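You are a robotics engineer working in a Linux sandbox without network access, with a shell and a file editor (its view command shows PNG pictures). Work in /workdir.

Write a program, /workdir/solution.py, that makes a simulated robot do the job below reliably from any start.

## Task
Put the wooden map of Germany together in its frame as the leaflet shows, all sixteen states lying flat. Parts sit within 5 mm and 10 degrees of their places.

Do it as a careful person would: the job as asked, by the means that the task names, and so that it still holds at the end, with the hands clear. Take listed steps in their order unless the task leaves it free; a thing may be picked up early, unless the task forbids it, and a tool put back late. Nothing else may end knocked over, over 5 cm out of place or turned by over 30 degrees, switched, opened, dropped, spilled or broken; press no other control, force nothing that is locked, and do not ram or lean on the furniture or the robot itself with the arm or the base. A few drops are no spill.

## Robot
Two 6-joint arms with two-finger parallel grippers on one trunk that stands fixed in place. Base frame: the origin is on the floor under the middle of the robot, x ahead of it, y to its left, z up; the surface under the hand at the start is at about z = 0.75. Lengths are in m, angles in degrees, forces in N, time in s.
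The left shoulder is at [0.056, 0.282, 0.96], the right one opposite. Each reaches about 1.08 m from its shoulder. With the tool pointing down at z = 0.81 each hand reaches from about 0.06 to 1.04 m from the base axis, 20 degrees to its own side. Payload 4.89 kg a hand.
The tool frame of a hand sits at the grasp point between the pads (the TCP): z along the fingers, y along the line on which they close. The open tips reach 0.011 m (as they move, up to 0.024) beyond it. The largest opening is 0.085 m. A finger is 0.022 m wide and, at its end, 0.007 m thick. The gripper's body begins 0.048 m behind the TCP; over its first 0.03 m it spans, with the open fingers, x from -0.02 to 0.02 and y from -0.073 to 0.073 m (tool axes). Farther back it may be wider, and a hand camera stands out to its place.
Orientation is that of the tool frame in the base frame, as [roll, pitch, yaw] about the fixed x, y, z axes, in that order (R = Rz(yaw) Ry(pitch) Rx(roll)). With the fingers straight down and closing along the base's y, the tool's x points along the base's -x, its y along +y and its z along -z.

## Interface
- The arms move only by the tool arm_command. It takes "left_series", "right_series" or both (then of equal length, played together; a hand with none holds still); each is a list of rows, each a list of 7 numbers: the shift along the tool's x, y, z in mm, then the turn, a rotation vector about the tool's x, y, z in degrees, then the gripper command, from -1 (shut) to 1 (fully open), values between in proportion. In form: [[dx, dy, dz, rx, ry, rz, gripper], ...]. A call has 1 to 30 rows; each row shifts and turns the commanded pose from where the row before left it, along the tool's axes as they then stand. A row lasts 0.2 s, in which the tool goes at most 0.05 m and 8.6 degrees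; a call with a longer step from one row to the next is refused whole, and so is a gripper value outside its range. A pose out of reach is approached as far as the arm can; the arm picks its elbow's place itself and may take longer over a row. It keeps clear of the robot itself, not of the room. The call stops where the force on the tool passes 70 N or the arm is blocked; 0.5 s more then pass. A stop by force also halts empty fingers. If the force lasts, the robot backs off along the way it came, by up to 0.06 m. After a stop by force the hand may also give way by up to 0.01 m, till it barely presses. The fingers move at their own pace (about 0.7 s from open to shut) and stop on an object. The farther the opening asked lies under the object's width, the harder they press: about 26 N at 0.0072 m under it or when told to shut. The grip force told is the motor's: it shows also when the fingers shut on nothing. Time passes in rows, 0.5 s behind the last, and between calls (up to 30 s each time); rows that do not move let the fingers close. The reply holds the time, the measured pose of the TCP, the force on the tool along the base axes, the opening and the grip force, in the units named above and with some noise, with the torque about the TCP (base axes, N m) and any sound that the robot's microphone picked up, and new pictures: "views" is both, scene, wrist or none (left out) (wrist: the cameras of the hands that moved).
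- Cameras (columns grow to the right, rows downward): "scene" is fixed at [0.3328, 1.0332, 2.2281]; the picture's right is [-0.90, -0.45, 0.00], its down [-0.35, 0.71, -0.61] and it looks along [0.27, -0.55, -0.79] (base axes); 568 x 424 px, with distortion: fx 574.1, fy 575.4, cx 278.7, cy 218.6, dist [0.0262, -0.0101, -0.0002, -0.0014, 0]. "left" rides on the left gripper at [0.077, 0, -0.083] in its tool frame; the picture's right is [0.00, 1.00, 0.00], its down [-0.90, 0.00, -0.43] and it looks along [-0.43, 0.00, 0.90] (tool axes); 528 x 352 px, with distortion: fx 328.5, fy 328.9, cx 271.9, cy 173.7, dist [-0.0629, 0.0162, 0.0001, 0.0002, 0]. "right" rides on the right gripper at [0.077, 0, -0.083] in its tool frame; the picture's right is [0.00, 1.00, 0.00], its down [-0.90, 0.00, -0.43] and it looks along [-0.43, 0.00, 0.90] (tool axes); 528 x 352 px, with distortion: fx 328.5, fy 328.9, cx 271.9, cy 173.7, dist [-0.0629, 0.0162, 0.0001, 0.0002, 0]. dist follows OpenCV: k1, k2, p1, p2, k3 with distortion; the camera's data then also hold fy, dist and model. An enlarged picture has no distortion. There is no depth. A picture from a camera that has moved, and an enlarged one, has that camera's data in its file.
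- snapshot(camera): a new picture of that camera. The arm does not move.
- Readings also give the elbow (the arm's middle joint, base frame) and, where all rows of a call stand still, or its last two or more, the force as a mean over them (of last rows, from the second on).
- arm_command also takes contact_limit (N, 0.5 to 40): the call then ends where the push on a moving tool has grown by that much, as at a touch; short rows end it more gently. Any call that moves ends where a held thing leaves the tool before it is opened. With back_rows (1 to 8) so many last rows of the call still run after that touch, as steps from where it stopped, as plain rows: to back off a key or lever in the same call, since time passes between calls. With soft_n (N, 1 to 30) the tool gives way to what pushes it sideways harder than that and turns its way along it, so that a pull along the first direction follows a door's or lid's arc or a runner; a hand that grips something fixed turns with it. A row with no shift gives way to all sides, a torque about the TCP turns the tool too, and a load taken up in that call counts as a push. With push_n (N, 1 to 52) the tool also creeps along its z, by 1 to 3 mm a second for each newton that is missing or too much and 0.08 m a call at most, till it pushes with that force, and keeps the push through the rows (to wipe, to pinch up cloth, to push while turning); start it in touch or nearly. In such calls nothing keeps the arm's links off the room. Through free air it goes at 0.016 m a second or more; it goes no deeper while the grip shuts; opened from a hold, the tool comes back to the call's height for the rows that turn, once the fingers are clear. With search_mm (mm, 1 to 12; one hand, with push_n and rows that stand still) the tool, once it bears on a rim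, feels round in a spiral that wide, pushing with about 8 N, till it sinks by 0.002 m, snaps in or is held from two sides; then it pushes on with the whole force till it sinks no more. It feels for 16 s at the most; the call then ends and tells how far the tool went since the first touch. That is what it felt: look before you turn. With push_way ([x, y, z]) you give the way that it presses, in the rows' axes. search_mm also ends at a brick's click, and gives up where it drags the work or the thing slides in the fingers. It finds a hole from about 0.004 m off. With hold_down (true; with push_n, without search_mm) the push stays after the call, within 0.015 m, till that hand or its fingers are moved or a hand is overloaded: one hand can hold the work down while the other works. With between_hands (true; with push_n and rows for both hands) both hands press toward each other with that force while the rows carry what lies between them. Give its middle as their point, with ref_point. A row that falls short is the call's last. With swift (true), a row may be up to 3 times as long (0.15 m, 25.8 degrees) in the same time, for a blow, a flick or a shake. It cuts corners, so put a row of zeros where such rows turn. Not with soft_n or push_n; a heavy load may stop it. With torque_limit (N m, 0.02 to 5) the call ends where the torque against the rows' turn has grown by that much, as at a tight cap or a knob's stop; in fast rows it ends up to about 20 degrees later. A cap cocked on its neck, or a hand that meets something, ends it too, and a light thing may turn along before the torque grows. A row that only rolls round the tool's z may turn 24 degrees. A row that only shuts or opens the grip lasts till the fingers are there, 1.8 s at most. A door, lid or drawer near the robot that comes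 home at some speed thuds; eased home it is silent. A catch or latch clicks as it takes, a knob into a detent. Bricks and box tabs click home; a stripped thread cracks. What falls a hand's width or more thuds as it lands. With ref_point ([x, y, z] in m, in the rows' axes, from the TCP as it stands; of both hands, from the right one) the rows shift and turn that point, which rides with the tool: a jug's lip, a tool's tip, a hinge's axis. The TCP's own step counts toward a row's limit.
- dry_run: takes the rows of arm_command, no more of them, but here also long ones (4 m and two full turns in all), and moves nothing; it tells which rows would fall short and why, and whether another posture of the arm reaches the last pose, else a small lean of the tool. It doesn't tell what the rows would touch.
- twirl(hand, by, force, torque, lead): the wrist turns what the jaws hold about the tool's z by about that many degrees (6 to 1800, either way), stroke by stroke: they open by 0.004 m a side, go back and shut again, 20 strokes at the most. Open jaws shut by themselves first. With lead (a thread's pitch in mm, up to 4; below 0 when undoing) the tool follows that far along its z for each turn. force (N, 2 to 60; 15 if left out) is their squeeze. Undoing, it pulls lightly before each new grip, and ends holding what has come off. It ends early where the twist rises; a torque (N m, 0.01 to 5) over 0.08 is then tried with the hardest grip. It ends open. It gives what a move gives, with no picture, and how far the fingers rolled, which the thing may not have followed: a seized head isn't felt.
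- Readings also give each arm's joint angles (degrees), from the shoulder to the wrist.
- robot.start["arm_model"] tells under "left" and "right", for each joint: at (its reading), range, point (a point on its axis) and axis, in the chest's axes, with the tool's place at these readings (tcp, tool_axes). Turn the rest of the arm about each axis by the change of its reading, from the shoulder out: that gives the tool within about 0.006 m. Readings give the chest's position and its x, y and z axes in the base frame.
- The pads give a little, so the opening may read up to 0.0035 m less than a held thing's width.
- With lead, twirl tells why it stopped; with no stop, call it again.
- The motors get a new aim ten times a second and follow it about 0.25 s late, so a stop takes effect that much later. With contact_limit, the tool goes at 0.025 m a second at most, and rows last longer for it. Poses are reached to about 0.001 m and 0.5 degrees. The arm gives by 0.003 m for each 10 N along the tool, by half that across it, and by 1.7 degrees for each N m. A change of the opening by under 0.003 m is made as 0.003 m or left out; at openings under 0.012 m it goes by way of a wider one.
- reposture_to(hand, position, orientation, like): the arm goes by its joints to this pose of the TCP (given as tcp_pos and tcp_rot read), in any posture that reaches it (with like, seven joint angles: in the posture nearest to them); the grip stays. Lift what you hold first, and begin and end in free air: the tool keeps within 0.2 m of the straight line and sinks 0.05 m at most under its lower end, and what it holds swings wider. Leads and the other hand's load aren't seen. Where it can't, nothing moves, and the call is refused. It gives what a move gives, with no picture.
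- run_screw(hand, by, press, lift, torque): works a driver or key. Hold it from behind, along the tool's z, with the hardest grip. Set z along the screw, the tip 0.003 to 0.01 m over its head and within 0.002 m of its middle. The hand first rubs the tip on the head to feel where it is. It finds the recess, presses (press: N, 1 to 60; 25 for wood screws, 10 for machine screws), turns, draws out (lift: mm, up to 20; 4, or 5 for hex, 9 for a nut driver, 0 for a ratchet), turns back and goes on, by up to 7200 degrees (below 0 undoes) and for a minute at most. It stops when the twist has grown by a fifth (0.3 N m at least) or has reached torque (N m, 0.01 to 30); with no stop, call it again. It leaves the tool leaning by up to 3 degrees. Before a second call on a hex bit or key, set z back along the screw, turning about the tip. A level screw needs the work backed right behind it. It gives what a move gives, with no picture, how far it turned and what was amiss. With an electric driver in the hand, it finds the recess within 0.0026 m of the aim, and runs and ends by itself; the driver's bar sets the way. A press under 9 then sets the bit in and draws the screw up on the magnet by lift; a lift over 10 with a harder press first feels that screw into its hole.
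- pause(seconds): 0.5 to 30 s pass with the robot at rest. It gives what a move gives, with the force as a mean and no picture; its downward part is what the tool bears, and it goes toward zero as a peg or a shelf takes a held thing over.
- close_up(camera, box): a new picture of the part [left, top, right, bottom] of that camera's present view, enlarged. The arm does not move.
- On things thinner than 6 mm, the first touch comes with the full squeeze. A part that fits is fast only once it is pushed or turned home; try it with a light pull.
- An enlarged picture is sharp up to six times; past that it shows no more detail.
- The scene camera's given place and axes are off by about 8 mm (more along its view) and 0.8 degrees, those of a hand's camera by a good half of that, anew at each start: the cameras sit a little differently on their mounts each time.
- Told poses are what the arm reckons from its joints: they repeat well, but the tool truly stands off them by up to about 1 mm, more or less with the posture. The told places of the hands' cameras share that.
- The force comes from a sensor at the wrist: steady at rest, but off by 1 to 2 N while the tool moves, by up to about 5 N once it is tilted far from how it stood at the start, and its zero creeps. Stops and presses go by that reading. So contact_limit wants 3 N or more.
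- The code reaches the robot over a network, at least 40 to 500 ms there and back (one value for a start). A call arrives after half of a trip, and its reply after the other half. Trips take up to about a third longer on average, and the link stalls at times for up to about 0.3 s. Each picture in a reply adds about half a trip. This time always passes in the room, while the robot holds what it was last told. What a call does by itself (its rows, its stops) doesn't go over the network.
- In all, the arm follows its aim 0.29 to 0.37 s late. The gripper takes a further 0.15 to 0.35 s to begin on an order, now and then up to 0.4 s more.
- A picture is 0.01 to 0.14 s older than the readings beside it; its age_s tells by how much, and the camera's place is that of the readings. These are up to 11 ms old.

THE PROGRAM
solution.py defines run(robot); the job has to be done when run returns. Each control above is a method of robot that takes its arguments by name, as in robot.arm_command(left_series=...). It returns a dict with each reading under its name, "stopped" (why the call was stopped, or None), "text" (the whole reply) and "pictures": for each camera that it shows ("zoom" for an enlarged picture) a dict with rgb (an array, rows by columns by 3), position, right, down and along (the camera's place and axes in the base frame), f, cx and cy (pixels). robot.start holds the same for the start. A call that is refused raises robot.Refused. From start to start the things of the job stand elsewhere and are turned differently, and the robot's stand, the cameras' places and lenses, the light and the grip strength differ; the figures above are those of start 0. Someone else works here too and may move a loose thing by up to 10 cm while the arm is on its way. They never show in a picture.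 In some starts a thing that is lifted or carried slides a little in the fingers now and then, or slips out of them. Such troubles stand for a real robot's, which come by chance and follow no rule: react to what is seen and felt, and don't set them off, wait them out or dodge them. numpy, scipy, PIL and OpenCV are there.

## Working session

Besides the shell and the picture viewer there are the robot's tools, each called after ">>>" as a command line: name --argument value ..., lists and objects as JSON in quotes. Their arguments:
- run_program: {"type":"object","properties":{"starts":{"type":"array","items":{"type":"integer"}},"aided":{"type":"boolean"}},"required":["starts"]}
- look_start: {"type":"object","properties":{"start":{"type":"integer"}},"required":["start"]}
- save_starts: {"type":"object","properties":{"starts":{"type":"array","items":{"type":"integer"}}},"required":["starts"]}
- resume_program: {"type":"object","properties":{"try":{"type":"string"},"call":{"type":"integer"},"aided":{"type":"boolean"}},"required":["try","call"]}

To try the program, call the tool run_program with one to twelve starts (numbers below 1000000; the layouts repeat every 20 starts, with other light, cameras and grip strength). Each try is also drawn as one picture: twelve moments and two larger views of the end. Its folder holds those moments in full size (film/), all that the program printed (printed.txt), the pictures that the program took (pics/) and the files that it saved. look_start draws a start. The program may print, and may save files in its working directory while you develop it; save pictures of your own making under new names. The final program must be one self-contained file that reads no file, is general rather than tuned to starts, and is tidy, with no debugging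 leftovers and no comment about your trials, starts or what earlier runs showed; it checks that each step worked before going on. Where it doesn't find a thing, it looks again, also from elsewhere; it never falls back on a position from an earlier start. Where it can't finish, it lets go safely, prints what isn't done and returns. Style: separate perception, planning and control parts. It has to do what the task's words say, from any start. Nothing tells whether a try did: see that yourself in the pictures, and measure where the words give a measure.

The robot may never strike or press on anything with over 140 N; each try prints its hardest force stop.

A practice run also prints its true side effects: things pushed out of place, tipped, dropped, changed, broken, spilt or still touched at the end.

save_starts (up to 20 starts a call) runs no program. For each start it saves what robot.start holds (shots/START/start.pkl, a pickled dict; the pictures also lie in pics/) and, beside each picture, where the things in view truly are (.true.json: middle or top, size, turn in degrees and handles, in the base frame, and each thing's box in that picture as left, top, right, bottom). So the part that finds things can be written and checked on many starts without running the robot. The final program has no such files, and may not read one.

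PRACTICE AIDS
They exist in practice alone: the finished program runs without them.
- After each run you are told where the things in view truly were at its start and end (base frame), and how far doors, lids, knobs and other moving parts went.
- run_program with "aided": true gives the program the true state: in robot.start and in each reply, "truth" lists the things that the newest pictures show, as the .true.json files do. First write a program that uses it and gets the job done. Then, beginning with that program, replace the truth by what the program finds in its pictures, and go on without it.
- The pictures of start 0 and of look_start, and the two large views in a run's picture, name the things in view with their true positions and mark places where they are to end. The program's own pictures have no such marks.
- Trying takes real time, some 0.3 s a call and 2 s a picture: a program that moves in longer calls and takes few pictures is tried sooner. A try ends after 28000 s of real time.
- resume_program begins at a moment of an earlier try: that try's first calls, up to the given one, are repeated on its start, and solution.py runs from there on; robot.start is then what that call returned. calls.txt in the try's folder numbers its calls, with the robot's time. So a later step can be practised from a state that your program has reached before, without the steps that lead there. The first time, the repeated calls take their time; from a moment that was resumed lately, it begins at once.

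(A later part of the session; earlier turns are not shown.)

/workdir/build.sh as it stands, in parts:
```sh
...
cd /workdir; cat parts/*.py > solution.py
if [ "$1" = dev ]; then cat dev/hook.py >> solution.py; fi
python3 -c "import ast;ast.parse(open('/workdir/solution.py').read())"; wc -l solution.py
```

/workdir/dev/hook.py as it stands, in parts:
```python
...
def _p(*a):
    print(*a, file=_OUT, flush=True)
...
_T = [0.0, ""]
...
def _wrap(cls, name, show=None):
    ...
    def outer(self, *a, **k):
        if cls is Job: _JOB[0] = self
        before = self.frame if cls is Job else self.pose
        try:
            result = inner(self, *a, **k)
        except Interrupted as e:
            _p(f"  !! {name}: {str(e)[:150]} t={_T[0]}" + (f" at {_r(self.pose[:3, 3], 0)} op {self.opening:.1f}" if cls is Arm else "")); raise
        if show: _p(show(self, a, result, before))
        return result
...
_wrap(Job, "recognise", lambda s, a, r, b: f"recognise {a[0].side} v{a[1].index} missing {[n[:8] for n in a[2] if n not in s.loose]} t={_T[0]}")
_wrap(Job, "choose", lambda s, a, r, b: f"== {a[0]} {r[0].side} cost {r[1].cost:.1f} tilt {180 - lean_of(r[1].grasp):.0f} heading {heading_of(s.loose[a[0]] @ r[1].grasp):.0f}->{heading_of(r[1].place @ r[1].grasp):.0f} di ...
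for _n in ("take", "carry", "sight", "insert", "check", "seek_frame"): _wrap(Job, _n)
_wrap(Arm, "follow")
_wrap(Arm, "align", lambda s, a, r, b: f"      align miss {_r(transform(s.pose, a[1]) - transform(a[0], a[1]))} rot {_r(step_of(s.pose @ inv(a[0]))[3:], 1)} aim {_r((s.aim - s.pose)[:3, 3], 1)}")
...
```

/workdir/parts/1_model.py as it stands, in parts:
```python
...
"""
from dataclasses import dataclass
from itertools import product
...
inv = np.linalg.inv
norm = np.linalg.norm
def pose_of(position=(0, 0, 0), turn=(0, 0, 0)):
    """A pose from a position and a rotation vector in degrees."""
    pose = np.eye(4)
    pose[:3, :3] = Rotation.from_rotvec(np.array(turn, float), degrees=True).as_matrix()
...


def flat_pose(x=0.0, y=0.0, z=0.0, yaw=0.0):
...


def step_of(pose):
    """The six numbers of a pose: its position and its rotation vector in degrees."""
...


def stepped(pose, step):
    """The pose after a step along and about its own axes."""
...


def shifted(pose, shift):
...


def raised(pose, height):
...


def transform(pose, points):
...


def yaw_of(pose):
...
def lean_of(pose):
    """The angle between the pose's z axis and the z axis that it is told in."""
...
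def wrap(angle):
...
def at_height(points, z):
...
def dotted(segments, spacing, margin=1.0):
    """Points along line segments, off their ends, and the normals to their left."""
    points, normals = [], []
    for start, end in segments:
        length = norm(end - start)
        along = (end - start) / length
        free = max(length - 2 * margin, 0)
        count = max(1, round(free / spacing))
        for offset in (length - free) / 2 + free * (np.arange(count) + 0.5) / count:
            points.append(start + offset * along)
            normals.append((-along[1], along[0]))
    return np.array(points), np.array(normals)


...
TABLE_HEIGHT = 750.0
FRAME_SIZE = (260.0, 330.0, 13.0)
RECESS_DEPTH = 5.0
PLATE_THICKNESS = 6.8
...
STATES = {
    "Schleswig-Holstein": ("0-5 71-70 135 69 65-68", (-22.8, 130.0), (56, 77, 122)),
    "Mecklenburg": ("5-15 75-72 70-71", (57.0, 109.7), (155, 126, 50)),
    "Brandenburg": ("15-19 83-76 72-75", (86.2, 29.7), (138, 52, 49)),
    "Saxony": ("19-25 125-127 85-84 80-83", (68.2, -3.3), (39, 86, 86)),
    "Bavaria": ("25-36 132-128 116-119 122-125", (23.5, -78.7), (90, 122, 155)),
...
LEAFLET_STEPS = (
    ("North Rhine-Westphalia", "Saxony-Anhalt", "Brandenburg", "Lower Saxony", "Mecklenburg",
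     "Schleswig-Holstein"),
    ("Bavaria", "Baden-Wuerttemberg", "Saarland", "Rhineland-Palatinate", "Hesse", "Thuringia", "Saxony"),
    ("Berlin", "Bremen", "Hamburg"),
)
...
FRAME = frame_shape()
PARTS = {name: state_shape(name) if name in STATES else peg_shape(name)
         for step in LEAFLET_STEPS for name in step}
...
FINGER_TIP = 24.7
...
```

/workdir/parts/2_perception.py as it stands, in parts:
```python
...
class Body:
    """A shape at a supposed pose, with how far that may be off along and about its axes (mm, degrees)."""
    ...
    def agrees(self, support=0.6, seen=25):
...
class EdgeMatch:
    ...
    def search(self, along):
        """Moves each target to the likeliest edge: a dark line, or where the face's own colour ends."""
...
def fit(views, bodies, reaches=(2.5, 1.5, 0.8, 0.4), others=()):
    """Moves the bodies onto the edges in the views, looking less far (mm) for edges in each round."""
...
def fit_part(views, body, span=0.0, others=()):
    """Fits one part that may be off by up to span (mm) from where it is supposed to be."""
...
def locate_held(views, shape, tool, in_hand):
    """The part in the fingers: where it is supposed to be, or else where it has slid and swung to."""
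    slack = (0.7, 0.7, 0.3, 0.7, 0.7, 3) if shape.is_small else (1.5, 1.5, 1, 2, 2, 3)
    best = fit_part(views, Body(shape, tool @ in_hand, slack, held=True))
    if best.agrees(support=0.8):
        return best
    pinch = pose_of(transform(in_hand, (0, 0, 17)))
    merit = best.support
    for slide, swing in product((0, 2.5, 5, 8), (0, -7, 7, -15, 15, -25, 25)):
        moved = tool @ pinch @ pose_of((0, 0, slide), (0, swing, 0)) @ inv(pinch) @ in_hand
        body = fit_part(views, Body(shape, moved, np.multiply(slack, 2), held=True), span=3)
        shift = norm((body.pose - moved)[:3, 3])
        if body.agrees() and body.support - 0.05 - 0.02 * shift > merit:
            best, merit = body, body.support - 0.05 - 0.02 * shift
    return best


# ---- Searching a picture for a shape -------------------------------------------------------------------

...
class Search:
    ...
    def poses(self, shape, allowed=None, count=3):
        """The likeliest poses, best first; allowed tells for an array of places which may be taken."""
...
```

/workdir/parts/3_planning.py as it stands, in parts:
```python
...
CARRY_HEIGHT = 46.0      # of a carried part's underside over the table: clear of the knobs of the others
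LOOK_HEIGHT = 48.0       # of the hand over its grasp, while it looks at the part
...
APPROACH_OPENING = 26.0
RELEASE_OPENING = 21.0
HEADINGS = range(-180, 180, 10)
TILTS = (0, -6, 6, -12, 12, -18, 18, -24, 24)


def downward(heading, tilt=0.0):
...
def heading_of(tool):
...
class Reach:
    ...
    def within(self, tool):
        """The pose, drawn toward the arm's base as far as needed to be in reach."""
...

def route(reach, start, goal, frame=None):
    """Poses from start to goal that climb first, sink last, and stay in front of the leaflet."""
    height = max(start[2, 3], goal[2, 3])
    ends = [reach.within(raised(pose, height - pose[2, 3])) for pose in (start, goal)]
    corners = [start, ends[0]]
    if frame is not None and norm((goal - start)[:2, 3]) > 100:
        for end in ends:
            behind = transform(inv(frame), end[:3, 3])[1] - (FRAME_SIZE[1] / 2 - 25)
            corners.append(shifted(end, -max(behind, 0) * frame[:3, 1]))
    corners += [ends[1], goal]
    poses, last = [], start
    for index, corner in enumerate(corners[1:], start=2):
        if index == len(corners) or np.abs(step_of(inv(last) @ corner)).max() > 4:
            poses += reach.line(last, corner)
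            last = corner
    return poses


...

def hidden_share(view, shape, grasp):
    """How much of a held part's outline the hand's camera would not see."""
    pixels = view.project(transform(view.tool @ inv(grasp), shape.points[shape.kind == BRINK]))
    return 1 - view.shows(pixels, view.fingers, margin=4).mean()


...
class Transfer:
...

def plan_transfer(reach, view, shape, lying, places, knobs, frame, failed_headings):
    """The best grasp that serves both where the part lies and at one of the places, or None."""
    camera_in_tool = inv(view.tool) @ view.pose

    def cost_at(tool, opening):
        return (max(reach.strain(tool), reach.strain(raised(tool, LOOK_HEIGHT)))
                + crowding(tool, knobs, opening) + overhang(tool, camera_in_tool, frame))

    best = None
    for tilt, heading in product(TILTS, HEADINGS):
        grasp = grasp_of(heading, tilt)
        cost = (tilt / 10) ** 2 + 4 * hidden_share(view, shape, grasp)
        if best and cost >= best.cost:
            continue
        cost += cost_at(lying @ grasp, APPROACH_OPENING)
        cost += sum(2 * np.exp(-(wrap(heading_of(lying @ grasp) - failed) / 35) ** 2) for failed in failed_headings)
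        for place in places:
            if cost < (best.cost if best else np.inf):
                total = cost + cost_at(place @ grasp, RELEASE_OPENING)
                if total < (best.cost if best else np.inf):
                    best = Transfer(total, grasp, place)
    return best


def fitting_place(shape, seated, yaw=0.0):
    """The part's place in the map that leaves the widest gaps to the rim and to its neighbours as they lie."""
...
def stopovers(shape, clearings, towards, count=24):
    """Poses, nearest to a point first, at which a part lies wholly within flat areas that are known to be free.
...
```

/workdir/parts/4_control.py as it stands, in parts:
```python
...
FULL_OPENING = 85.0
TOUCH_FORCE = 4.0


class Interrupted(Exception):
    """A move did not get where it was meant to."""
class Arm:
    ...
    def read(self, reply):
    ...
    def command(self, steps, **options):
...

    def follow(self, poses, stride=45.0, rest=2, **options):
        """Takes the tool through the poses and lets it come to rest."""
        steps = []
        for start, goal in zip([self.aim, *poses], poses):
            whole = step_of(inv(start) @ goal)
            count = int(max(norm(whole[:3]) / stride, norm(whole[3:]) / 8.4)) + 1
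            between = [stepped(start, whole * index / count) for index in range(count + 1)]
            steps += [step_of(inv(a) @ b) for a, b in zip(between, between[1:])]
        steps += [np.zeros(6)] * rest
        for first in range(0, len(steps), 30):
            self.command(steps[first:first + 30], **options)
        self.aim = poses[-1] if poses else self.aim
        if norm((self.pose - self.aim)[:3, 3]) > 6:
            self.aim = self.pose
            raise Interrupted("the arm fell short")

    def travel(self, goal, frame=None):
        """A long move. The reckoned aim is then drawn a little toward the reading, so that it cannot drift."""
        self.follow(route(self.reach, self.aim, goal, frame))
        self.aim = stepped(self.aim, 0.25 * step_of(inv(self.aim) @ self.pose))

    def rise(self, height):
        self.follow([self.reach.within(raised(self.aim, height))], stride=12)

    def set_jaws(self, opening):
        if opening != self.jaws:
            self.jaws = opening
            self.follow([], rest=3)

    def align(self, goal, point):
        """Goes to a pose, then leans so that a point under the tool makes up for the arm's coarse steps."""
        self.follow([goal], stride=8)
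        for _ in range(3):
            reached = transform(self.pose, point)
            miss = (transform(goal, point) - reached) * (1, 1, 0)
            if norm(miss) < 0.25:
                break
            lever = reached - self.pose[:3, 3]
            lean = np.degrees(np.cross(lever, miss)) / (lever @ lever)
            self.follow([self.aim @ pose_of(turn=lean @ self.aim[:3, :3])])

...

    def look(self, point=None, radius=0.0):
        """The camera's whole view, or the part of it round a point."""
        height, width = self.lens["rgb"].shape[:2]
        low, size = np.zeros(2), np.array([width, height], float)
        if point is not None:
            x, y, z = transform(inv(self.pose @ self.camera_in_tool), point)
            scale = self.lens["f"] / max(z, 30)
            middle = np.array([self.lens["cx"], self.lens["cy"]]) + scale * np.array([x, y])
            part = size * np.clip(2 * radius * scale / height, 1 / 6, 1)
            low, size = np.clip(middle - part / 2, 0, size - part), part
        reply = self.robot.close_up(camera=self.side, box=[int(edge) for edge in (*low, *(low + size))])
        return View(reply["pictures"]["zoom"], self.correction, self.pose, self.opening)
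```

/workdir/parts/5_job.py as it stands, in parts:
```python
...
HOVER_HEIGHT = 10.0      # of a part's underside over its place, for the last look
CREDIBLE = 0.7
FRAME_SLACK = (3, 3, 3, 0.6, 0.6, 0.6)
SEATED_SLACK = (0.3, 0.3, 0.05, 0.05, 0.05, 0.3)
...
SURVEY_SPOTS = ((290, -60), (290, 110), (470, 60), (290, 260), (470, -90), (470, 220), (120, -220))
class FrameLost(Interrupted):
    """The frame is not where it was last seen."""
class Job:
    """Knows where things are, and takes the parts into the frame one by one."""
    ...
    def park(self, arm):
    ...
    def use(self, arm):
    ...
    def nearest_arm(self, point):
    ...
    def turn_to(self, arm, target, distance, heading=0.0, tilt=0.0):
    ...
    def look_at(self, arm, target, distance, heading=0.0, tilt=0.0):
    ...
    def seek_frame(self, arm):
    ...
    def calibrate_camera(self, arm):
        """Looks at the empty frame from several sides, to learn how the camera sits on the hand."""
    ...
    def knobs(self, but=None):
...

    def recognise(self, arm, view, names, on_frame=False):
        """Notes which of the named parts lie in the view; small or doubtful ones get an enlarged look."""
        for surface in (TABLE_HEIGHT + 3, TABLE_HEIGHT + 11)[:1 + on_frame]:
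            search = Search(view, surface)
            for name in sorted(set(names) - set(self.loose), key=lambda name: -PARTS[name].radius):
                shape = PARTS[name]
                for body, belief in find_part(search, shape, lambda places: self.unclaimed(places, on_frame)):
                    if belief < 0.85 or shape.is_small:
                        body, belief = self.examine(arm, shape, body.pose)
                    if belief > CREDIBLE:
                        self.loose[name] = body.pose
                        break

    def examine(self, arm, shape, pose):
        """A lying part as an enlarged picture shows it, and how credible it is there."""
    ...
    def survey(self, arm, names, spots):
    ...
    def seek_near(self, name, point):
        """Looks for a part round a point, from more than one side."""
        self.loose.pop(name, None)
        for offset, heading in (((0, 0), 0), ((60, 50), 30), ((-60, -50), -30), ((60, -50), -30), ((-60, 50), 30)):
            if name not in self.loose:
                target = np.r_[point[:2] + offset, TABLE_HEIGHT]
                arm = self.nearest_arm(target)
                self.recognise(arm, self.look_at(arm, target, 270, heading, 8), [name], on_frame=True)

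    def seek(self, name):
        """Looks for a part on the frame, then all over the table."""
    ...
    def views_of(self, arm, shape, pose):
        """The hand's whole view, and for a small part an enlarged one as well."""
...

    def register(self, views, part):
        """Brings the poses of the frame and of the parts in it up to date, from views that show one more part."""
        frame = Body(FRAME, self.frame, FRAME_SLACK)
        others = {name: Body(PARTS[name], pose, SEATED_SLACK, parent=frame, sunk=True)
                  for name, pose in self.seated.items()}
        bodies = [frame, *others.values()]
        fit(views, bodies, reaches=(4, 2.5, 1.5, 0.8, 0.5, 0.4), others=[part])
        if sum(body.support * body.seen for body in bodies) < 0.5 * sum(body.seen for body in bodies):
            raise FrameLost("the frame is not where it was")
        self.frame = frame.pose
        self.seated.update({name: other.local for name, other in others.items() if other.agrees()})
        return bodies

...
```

```bash
cd /workdir && cp -r parts parts_v9 && python3 - <<'E'
import re
def sub(path, old, new):
    s=open(path).read(); assert s.count(old)==1, (path, old[:50], s.count(old)); open(path,'w').write(s.replace(old,new))
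c='parts/4_control.py'
s=open(c).read()
a=s.index("    def follow("); b=s.index("    def look(")
s=s[:a]+'''    def follow(self, poses, stride=45.0, rest=2, **options):
        """Commands the tool through the poses and lets it come to rest."""
        steps = []
        for start, goal in zip([self.aim, *poses], poses):
            whole = step_of(inv(start) @ goal)
            count = int(max(norm(whole[:3]) / stride, norm(whole[3:]) / 8.4)) + 1
            between = [stepped(start, whole * index / count) for index in range(count + 1)]
            steps += [step_of(inv(a) @ b) for a, b in zip(between, between[1:])]
        steps += [np.zeros(6)] * rest
        for first in range(0, len(steps), 30):
            self.command(steps[first:first + 30], **options)
        self.aim = poses[-1] if poses else self.aim

    def move(self, poses, stride=45.0):
        """A move through free air, after which the reckoned aim is brought into line with the reading."""
        self.follow(poses, stride)
        if norm((self.pose - self.aim)[:3, 3]) > 2:
            self.aim = self.pose
            self.follow(poses[-1:], stride=10)
        if norm((self.pose - self.aim)[:3, 3]) > 5:
            self.aim = self.pose
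            raise Interrupted("the arm fell short")
        self.aim = stepped(self.aim, 0.25 * step_of(inv(self.aim) @ self.pose))

    def travel(self, goal, frame=None):
        self.move(route(self.reach, self.aim, goal, frame))

    def rise(self, height):
        self.move([self.reach.within(raised(self.aim, height))], stride=12)

    def set_jaws(self, opening):
        if opening != self.jaws:
            self.jaws = opening
            self.follow([], rest=3)

    def align(self, goal, point):
        """Brings a point under the tool exactly over its goal. What is finer than the arm's steps is done by leaning."""
        self.follow([goal], stride=8)
        for _ in range(4):
            reached = transform(self.pose, point)
            miss = (transform(goal, point) - reached) * (1, 1, 0)
            lever = reached - self.pose[:3, 3]
            lean = np.degrees(np.cross(lever, miss)) / (lever @ lever)
            if norm(miss) < 0.25:
                break
            if norm(miss) > 0.7:
                self.follow([shifted(self.aim, miss)])
            else:
                self.follow([self.aim @ pose_of(turn=lean @ self.aim[:3, :3])])

    def sink(self, depth, stride, force=TOUCH_FORCE):
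        """Goes straight down until the tool bears on something with a force, by depth at the most."""
        start = self.aim
        try:
            self.follow([raised(start, -depth)], stride, contact_limit=force)
        except Interrupted:
            if norm((self.pose - start)[:2, 3]) < 3:
                self.aim = raised(start, (self.pose - start)[2, 3])

    def press(self, force):
        """Pushes a peg down its hole as far as the force takes it."""
        self.sink(PLATE_THICKNESS + GIVE * force + 2, stride=1.0, force=force)

'''+s[b:]
s=s.replace("TOUCH_FORCE = 4.0\n","TOUCH_FORCE = 4.0\nGIVE = 0.3               # of the arm, in mm for each newton\n")
open(c,'w').write(s)

p='parts/3_planning.py'
sub(p,"TILTS = (0, -6, 6, -12, 12, -18, 18, -24, 24)\n","TILTS = (0, -6, 6, -12, 12, -18, 18, -24, 24)\nSTEEP_TILTS = (-30, 30, -36, 36, -42, 42)    # only to fetch what lies far off\n")
sub(p,"def plan_transfer(reach, view, shape, lying, places, knobs, frame, failed_headings):","def plan_transfer(reach, view, shape, lying, places, tilts, knobs, frame, tried_headings):")
sub(p,"product(TILTS, HEADINGS)","product(tilts, HEADINGS)")
sub(p,"""        cost += cost_at(lying @ grasp, APPROACH_OPENING)
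        cost += sum(2 * np.exp(-(wrap(heading_of(lying @ grasp) - failed) / 35) ** 2) for failed in failed_headings)
""","""        taking = lying @ grasp
        cost += cost_at(taking, APPROACH_OPENING) + askew(taking, camera_in_tool)
        cost += sum(2 * np.exp(-(wrap(heading_of(taking) - tried) / 35) ** 2) for tried in tried_headings)
""")
sub(p,"def hidden_share(",'''def askew(tool, camera_in_tool):
    """A cost for a tool that follows a tilted knob: one finger is lower than the other, or the camera low."""
    roll = np.degrees(np.arcsin(tool[2, 1]))
    camera_height = (tool @ camera_in_tool - tool)[2, 3]
    return np.inf if camera_height < 0 else (roll / 4) ** 2 + (max(0.0, 40 - camera_height) / 10) ** 2


def hidden_share(''')

q='parts/2_perception.py'
s=open(q).read()
a=s.index("    pinch = pose_of("); b=s.index("# ---- Searching a picture")
s=s[:a]+'''    pinch = pose_of(transform(in_hand, (0, 0, 17)))
    expected, merit = max(best.seen, 1), best.support
    for slide, swing in product((0, 2.5, 5, 8), (0, -7, 7, -15, 15, -25, 25)):
        moved = tool @ pinch @ pose_of((0, 0, slide), (0, swing, 0)) @ inv(pinch) @ in_hand
        body = fit_part(views, Body(shape, moved, np.multiply(slack, 2), held=True), span=3)
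        rival = body.support * min(1.0, body.seen / expected) - 0.05 - 0.02 * norm((body.pose - moved)[:3, 3])
        if body.agrees() and rival > merit:
            best, merit = body, rival
    return best


'''+s[b:]
open(q,'w').write(s)

j='parts/5_job.py'
s=open(j).read()
a=s.index("    def register(")
s=s[:a]+'''    def register(self, views, *parts):
        """Brings the poses of the frame and of the parts in it up to date; more parts may be in the views."""
        frame = Body(FRAME, self.frame, FRAME_SLACK)
        others = {name: Body(PARTS[name], pose, SEATED_SLACK, parent=frame, sunk=True)
                  for name, pose in self.seated.items()}
        bodies = [frame, *others.values()]
        fit(views, bodies, reaches=(4, 2.5, 1.5, 0.8, 0.5, 0.4), others=parts)
        if sum(body.support * body.seen for body in bodies) < 0.5 * sum(body.seen for body in bodies):
            raise FrameLost("the frame is not where it was")
        self.frame = frame.pose
        self.seated.update({name: other.local for name, other in others.items() if other.agrees()})
        return bodies

    # ---- Checking the work ----

    def check(self, arm, name):
        """Notes a part as seated if the hand's camera shows it lying flat in its place."""
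        shape = PARTS[name]
        self.seated.pop(name, None)
        views = self.views_of(arm, shape, self.frame @ shape.home)
        others = self.register(views, Body(shape, self.frame @ shape.home, np.ones(6)))
        slack = (1.5, 1.5, 1.5, 1.5, 1.5, 3) if shape.is_small else (2, 2, 2, 3, 3, 2)
        body = fit_part(views, Body(shape, self.frame @ shape.home, slack, sunk=True), span=3, others=others)
        off = inv(self.frame @ shape.home) @ body.pose
        yaw = 0.0 if shape.is_peg else yaw_of(off)
        unevenness = np.abs(transform(off, at_height(shape.outline, 0))[:, 2]).max()
        if body.agrees() and norm(off[:2, 3]) < 3.5 and abs(yaw) < 7 and unevenness < 3:
            self.loose.pop(name, None)
            self.seated[name] = shape.home @ flat_pose(*off[:2, 3], 0, yaw)
            return
        if body.agrees(support=0.7) and self.is_possible(body.pose):
            self.loose[name] = body.pose
        raise Interrupted("it does not lie flat in its place")

    def recheck(self, name):
        """Looks closely at a part's place, from a second side if need be; tells whether the part lies there."""
        for heading in (0, 70):
            target = transform(self.frame @ PARTS[name].home, (0, 0, PLATE_THICKNESS))
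            arm = self.nearest_arm(target)
            self.turn_to(arm, target, 175, heading * -np.sign(arm.reach.base[1]))
            try:
                self.check(arm, name)
                return True
            except FrameLost:
                self.seek_frame(arm)
            except Interrupted:
                pass
        return False

    def inspect(self):
        """Looks the map over, and strikes off the parts that no longer lie in their places."""
        doubtful = set(self.seated)
        for y in (-70, 70):
            target = transform(self.frame, (0, y, 0))
            arm = self.nearest_arm(target)
            try:
                bodies = self.register([self.look_at(arm, target, 230, tilt=8)])
            except FrameLost:
                self.seek_frame(arm)
                continue
            doubtful -= {body.shape.name for body in bodies
                         if body.agrees(support=0.8, seen=len(body.shape.points) / 2) and not body.shape.is_small}
        for name in [name for name in PARTS if name in doubtful]:
            self.recheck(name)

    # ---- Handling a part ----

    def choose(self, name, tried_headings):
        """The hand and transfer for a part, and whether that goes to its place or only to a stopover."""
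        shape = PARTS[name]

        def best_to(places, tilts):
            options = [(arm, plan_transfer(arm.reach, arm.gripping_view, shape, self.loose[name], places, tilts,
                                           self.knobs(but=name), self.frame, tried_headings)) for arm in self.arms]
            return min((option for option in options if option[1]), key=lambda option: option[1].cost, default=None)

        yaws = range(0, 360, 30) if shape.is_peg else [0]
        direct = best_to([self.frame @ shape.home @ flat_pose(yaw=yaw) for yaw in yaws], TILTS)
        if direct:
            return *direct, True
        clearings = [(PARTS[state], self.frame @ PARTS[state].home) for state in STATES if state not in self.seated]
        places = stopovers(shape, clearings + self.vacated, transform(self.frame, (0, -90, 0)))
        indirect = best_to(places, TILTS + STEEP_TILTS)
        if indirect:
            return *indirect, False
        raise Interrupted("no hand can take it")

    def take(self, arm, name, grasp):
        """Closes the fingers on a part's knob; tells its pose in the tool frame."""
        self.use(arm)
        arm.travel(raised(self.loose[name] @ grasp, LOOK_HEIGHT), self.frame)
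        body, belief = self.examine(arm, PARTS[name], self.loose.pop(name))
        if belief < 0.6:
            raise Interrupted("it is not where it was")
        goal = body.pose @ grasp
        arm.follow([raised(goal, 20)], stride=12, rest=0)
        arm.sink(20, stride=3)
        if (arm.pose - goal)[2, 3] > 5:
            raise Interrupted("the fingers met something")
        arm.set_jaws(0)
        if not arm.holds_knob:
            raise Interrupted("the fingers missed the knob")
        in_hand = inv(arm.pose) @ body.pose
        return shifted(in_hand, (0, -transform(in_hand, (0, 0, 17))[1], 0))

    def carry(self, arm, shape, in_hand, place):
        height = TABLE_HEIGHT + CARRY_HEIGHT
        arm.rise(height - lowest_of(shape, arm.pose @ in_hand))
        arm.travel(raised(place, height - lowest_of(shape, place)) @ inv(in_hand), self.frame)

    def sight(self, arm, name, in_hand):
        """Measures the held part against the frame; tells its pose in the tool frame and its place."""
        if not arm.holds_knob:
            raise Interrupted("it has slipped out")
        shape = PARTS[name]
        views = self.views_of(arm, shape, arm.pose @ in_hand)
        body = locate_held(views, shape, arm.pose, in_hand)
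        if not body.agrees(support=0.55):
            raise Interrupted("it is not seen in the fingers")
        self.register(views, body)
        yaw = yaw_of(inv(self.frame) @ body.pose) if shape.is_peg else 0.0
        return inv(arm.pose) @ body.pose, self.frame @ fitting_place(shape, self.seated, yaw)

    def insert(self, arm, name, in_hand):
        """Lowers the held part into its place. A peg is a tight fit, and is pressed until it is home."""
        def left_to_go():
            return (arm.pose @ in_hand - place)[2, 3]

        is_peg = PARTS[name].is_peg
        in_hand, place = self.sight(arm, name, in_hand)
        for _ in range(4):
            heights = max(HOVER_HEIGHT, left_to_go() - 8), HOVER_HEIGHT
            arm.move([raised(place, height) @ inv(in_hand) for height in heights], stride=8)
            in_hand, place = self.sight(arm, name, in_hand)
            arm.align(raised(place, HOVER_HEIGHT) @ inv(in_hand), in_hand[:3, 3])
            arm.sink(left_to_go() + 3, stride=1.0)
            for force in PRESS_FORCES:
                if is_peg and arm.holds_knob and 0.7 < left_to_go() < PLATE_THICKNESS + 1.5:
                    arm.press(force)
            if left_to_go() < (PLUGGED_HEIGHT if is_peg else 2.5):
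                return
        raise Interrupted("it does not go in")

    def let_go(self, arm):
        arm.set_jaws(RELEASE_OPENING)
        arm.rise(LOOK_HEIGHT)

    def set_down(self, arm):
        """Leaves whatever the hand holds on what lies beneath it, and takes the hand clear."""
        if arm.holds_knob:
            arm.sink(arm.pose[2, 3] - TABLE_HEIGHT - FINGER_TIP, stride=2)
        if arm.jaws == 0 or arm.pose[2, 3] < TABLE_HEIGHT + FINGER_TIP + CARRY_HEIGHT:
            self.let_go(arm)

    def move_part(self, name, tried_headings):
        """One try at bringing a part to its place, or to a stopover on the way there."""
        shape, origin = PARTS[name], self.loose[name]
        off = inv(self.frame @ shape.home) @ origin
        is_plugged = shape.is_peg and norm(off[:2, 3]) < 3 and off[2, 3] < PLUGGED_HEIGHT
        arm, transfer, direct = self.choose(name, tried_headings)
        tried_headings.append(heading_of(origin @ transfer.grasp))
        try:
            in_hand = self.take(arm, name, transfer.grasp)
            if is_plugged:
                arm.press(PRESS_FORCES[-1])
            else:
                self.vacated.append((shape, origin))
                self.carry(arm, shape, in_hand, transfer.place)
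                if not direct:
                    self.set_down(arm)
                    self.loose[name] = transfer.place
                    return
                self.insert(arm, name, in_hand)
            self.let_go(arm)
            self.check(arm, name)
        except Interrupted as trouble:
            print(f"{name}: {trouble}")
            last_seen = transform(arm.pose, (0, 0, FINGER_TIP))
            if arm.holds_knob:
                with suppress(Interrupted):
                    self.carry(arm, shape, inv(transfer.grasp), origin)
            if arm.holds_knob:
                last_seen = transform(arm.pose, (0, 0, FINGER_TIP))
            self.set_down(arm)
            if isinstance(trouble, FrameLost):
                self.seek_frame(arm)
            self.seek_near(name, last_seen)

    def put_in(self, name):
        tried_headings = []
        for _ in range(6):
            if name not in self.seated and name not in self.loose:
                self.seek(name)
            if name not in self.loose:
                return
            is_near = norm((inv(self.frame @ PARTS[name].home) @ self.loose[name])[:2, 3]) < 4
            if not (is_near and self.recheck(name)):
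                self.move_part(name, tried_headings)

    def run(self):
        self.seek_frame(self.left)
        for arm in self.arms:
            self.calibrate_camera(arm)
            self.survey(arm, PARTS, SURVEY_SPOTS[:2])
        for spot, arm in product(SURVEY_SPOTS[2:], (self.right, self.left)):
            self.survey(arm, PARTS, [spot])
        for _ in range(3):
            for step in LEAFLET_STEPS:
                for name in step * 2:
                    with self.attempt(name):
                        self.put_in(name)
            with self.attempt("The map"):
                self.inspect()
            if len(self.seated) == len(PARTS):
                break

    @contextmanager
    def attempt(self, subject):
        """Lets the job go on, with empty hands, after a step that could not be finished."""
        try:
            yield
        except Interrupted as trouble:
            print(f"{subject}: {trouble}")
            for arm in self.arms:
                with suppress(Interrupted):
                    self.set_down(arm)


def run(robot):
    job = Job(robot)
    with job.attempt("Stopped"):
        job.run()
    for arm in job.arms:
        with job.attempt("Parking"):
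            job.park(arm)
    missing = [name for name in PARTS if name not in job.seated]
    print(f"Not in the frame: {', '.join(missing)}" if missing else "All sixteen states lie in the frame.")
'''
s=s.replace("CREDIBLE = 0.7\n","PLUGGED_HEIGHT = 5.3     # a peg lower than this sticks in its hole, and would lift its state if pulled\nPRESS_FORCES = (12, 24, 38)\nCREDIBLE = 0.7\n")
s=s.replace('''    def recognise(self''','''    def is_possible(self, pose):
        """Whether a part can lie there. An empty place in the frame looks like its part, sunk into the floor."""
        x, y, z = transform(inv(self.frame), pose[:3, 3])
        return abs(x) > FRAME_SIZE[0] / 2 or abs(y) > FRAME_SIZE[1] / 2 or z > -RECESS_DEPTH - 3

    def recognise(self''')
s=s.replace('''                    if belief < 0.85 or shape.is_small:
                        body, belief = self.examine(arm, shape, body.pose)
                    if belief > CREDIBLE:''','''                    if belief < 0.85 or shape.is_small or on_frame:
                        body, belief = self.examine(arm, shape, body.pose)
                    if belief > CREDIBLE and self.is_possible(body.pose):''')
s=s.replace('''        self.loose.pop(name, None)
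        for offset''','''        for offset''')
open(j,'w').write(s)
sub('parts/1_model.py',"from dataclasses","from contextlib import contextmanager, suppress\nfrom dataclasses")
sub(p,"def route(",'''def lowest_of(shape, pose):
    return transform(pose, at_height(shape.outline, 0))[:, 2].min()


def route(''')
h='dev/hook.py'
s=open(h).read()
s=s.replace('_wrap(Arm, "follow")','_wrap(Arm, "follow"); _wrap(Arm, "move")\n_wrap(Job, "inspect", lambda s, a, r, b: f"inspected t={_T[0]}")')
s=s.replace('''_p(f"  !! {name}: {str(e)[:150]}''','''"changed by as much" in str(e) or _p(f"  !! {name}: {str(e)[:150]}''')
s=re.sub(r'_wrap\(Arm, "feel_for_hole".*\n','',s)
s=s.replace("tilt {180 - lean_of(r[1].grasp):.0f}","tilt {np.degrees(np.arcsin(r[1].grasp[2, 0])):.0f}")
open(h,'w').write(s)
E
cat > ins.py <<'E'
import sys,re,glob
for f in sorted(glob.glob(f'runs/{sys.argv[1]}*/dev.txt')):
    print(f); name=''; al=None
    L=open(f).read().split('\n'); out=[]
    for l in L:
        if l.startswith('=='): name=l[3:11]; tilt=re.search(r'tilt (-?\d+)',l).group(1); out.append(f"\n {name:8} t{tilt:>2}"); al=None; ck=0
        if 'align miss' in l:
            al=1; rot=eval(re.search(r'rot (\[.*?\])',l).group(1)); m=eval(re.search(r'miss (\[.*?\])',l).group(1)); out.append(f" | m{(m[0]**2+m[1]**2)**.5:.1f} r{(rot[0]**2+rot[1]**2)**.5:.1f}")
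        elif 'sink' in l and al==1:
            al=2; left=float(re.search(r'left (-?[\d.]+)',l).group(1))-3; out.append(f" LEFT {left:.1f}")
        elif 'sink' in l and al==2:
            left+=eval(re.search(r'went (\[.*?\])',l).group(1))[2]; out.append(f" > {left:.1f}")
        elif '] check' in l:
            ck+=1; out.append((' => ' if ck==1 else '\n   recheck '+l.split()[3])+l.split('sup')[1].replace(', ',','))
        elif '!!' in l: out.append(' !!'+l.strip()[2:50])
    t=''.join(out)
    if len(sys.argv)>2: t='\n'.join(x for x in t.split('\n') if re.search(sys.argv[2],x))
    print(t)
E
./build.sh dev; python3 -m pyflakes solution.py 2>/dev/null | head
```

```text
1672 solution.py
```

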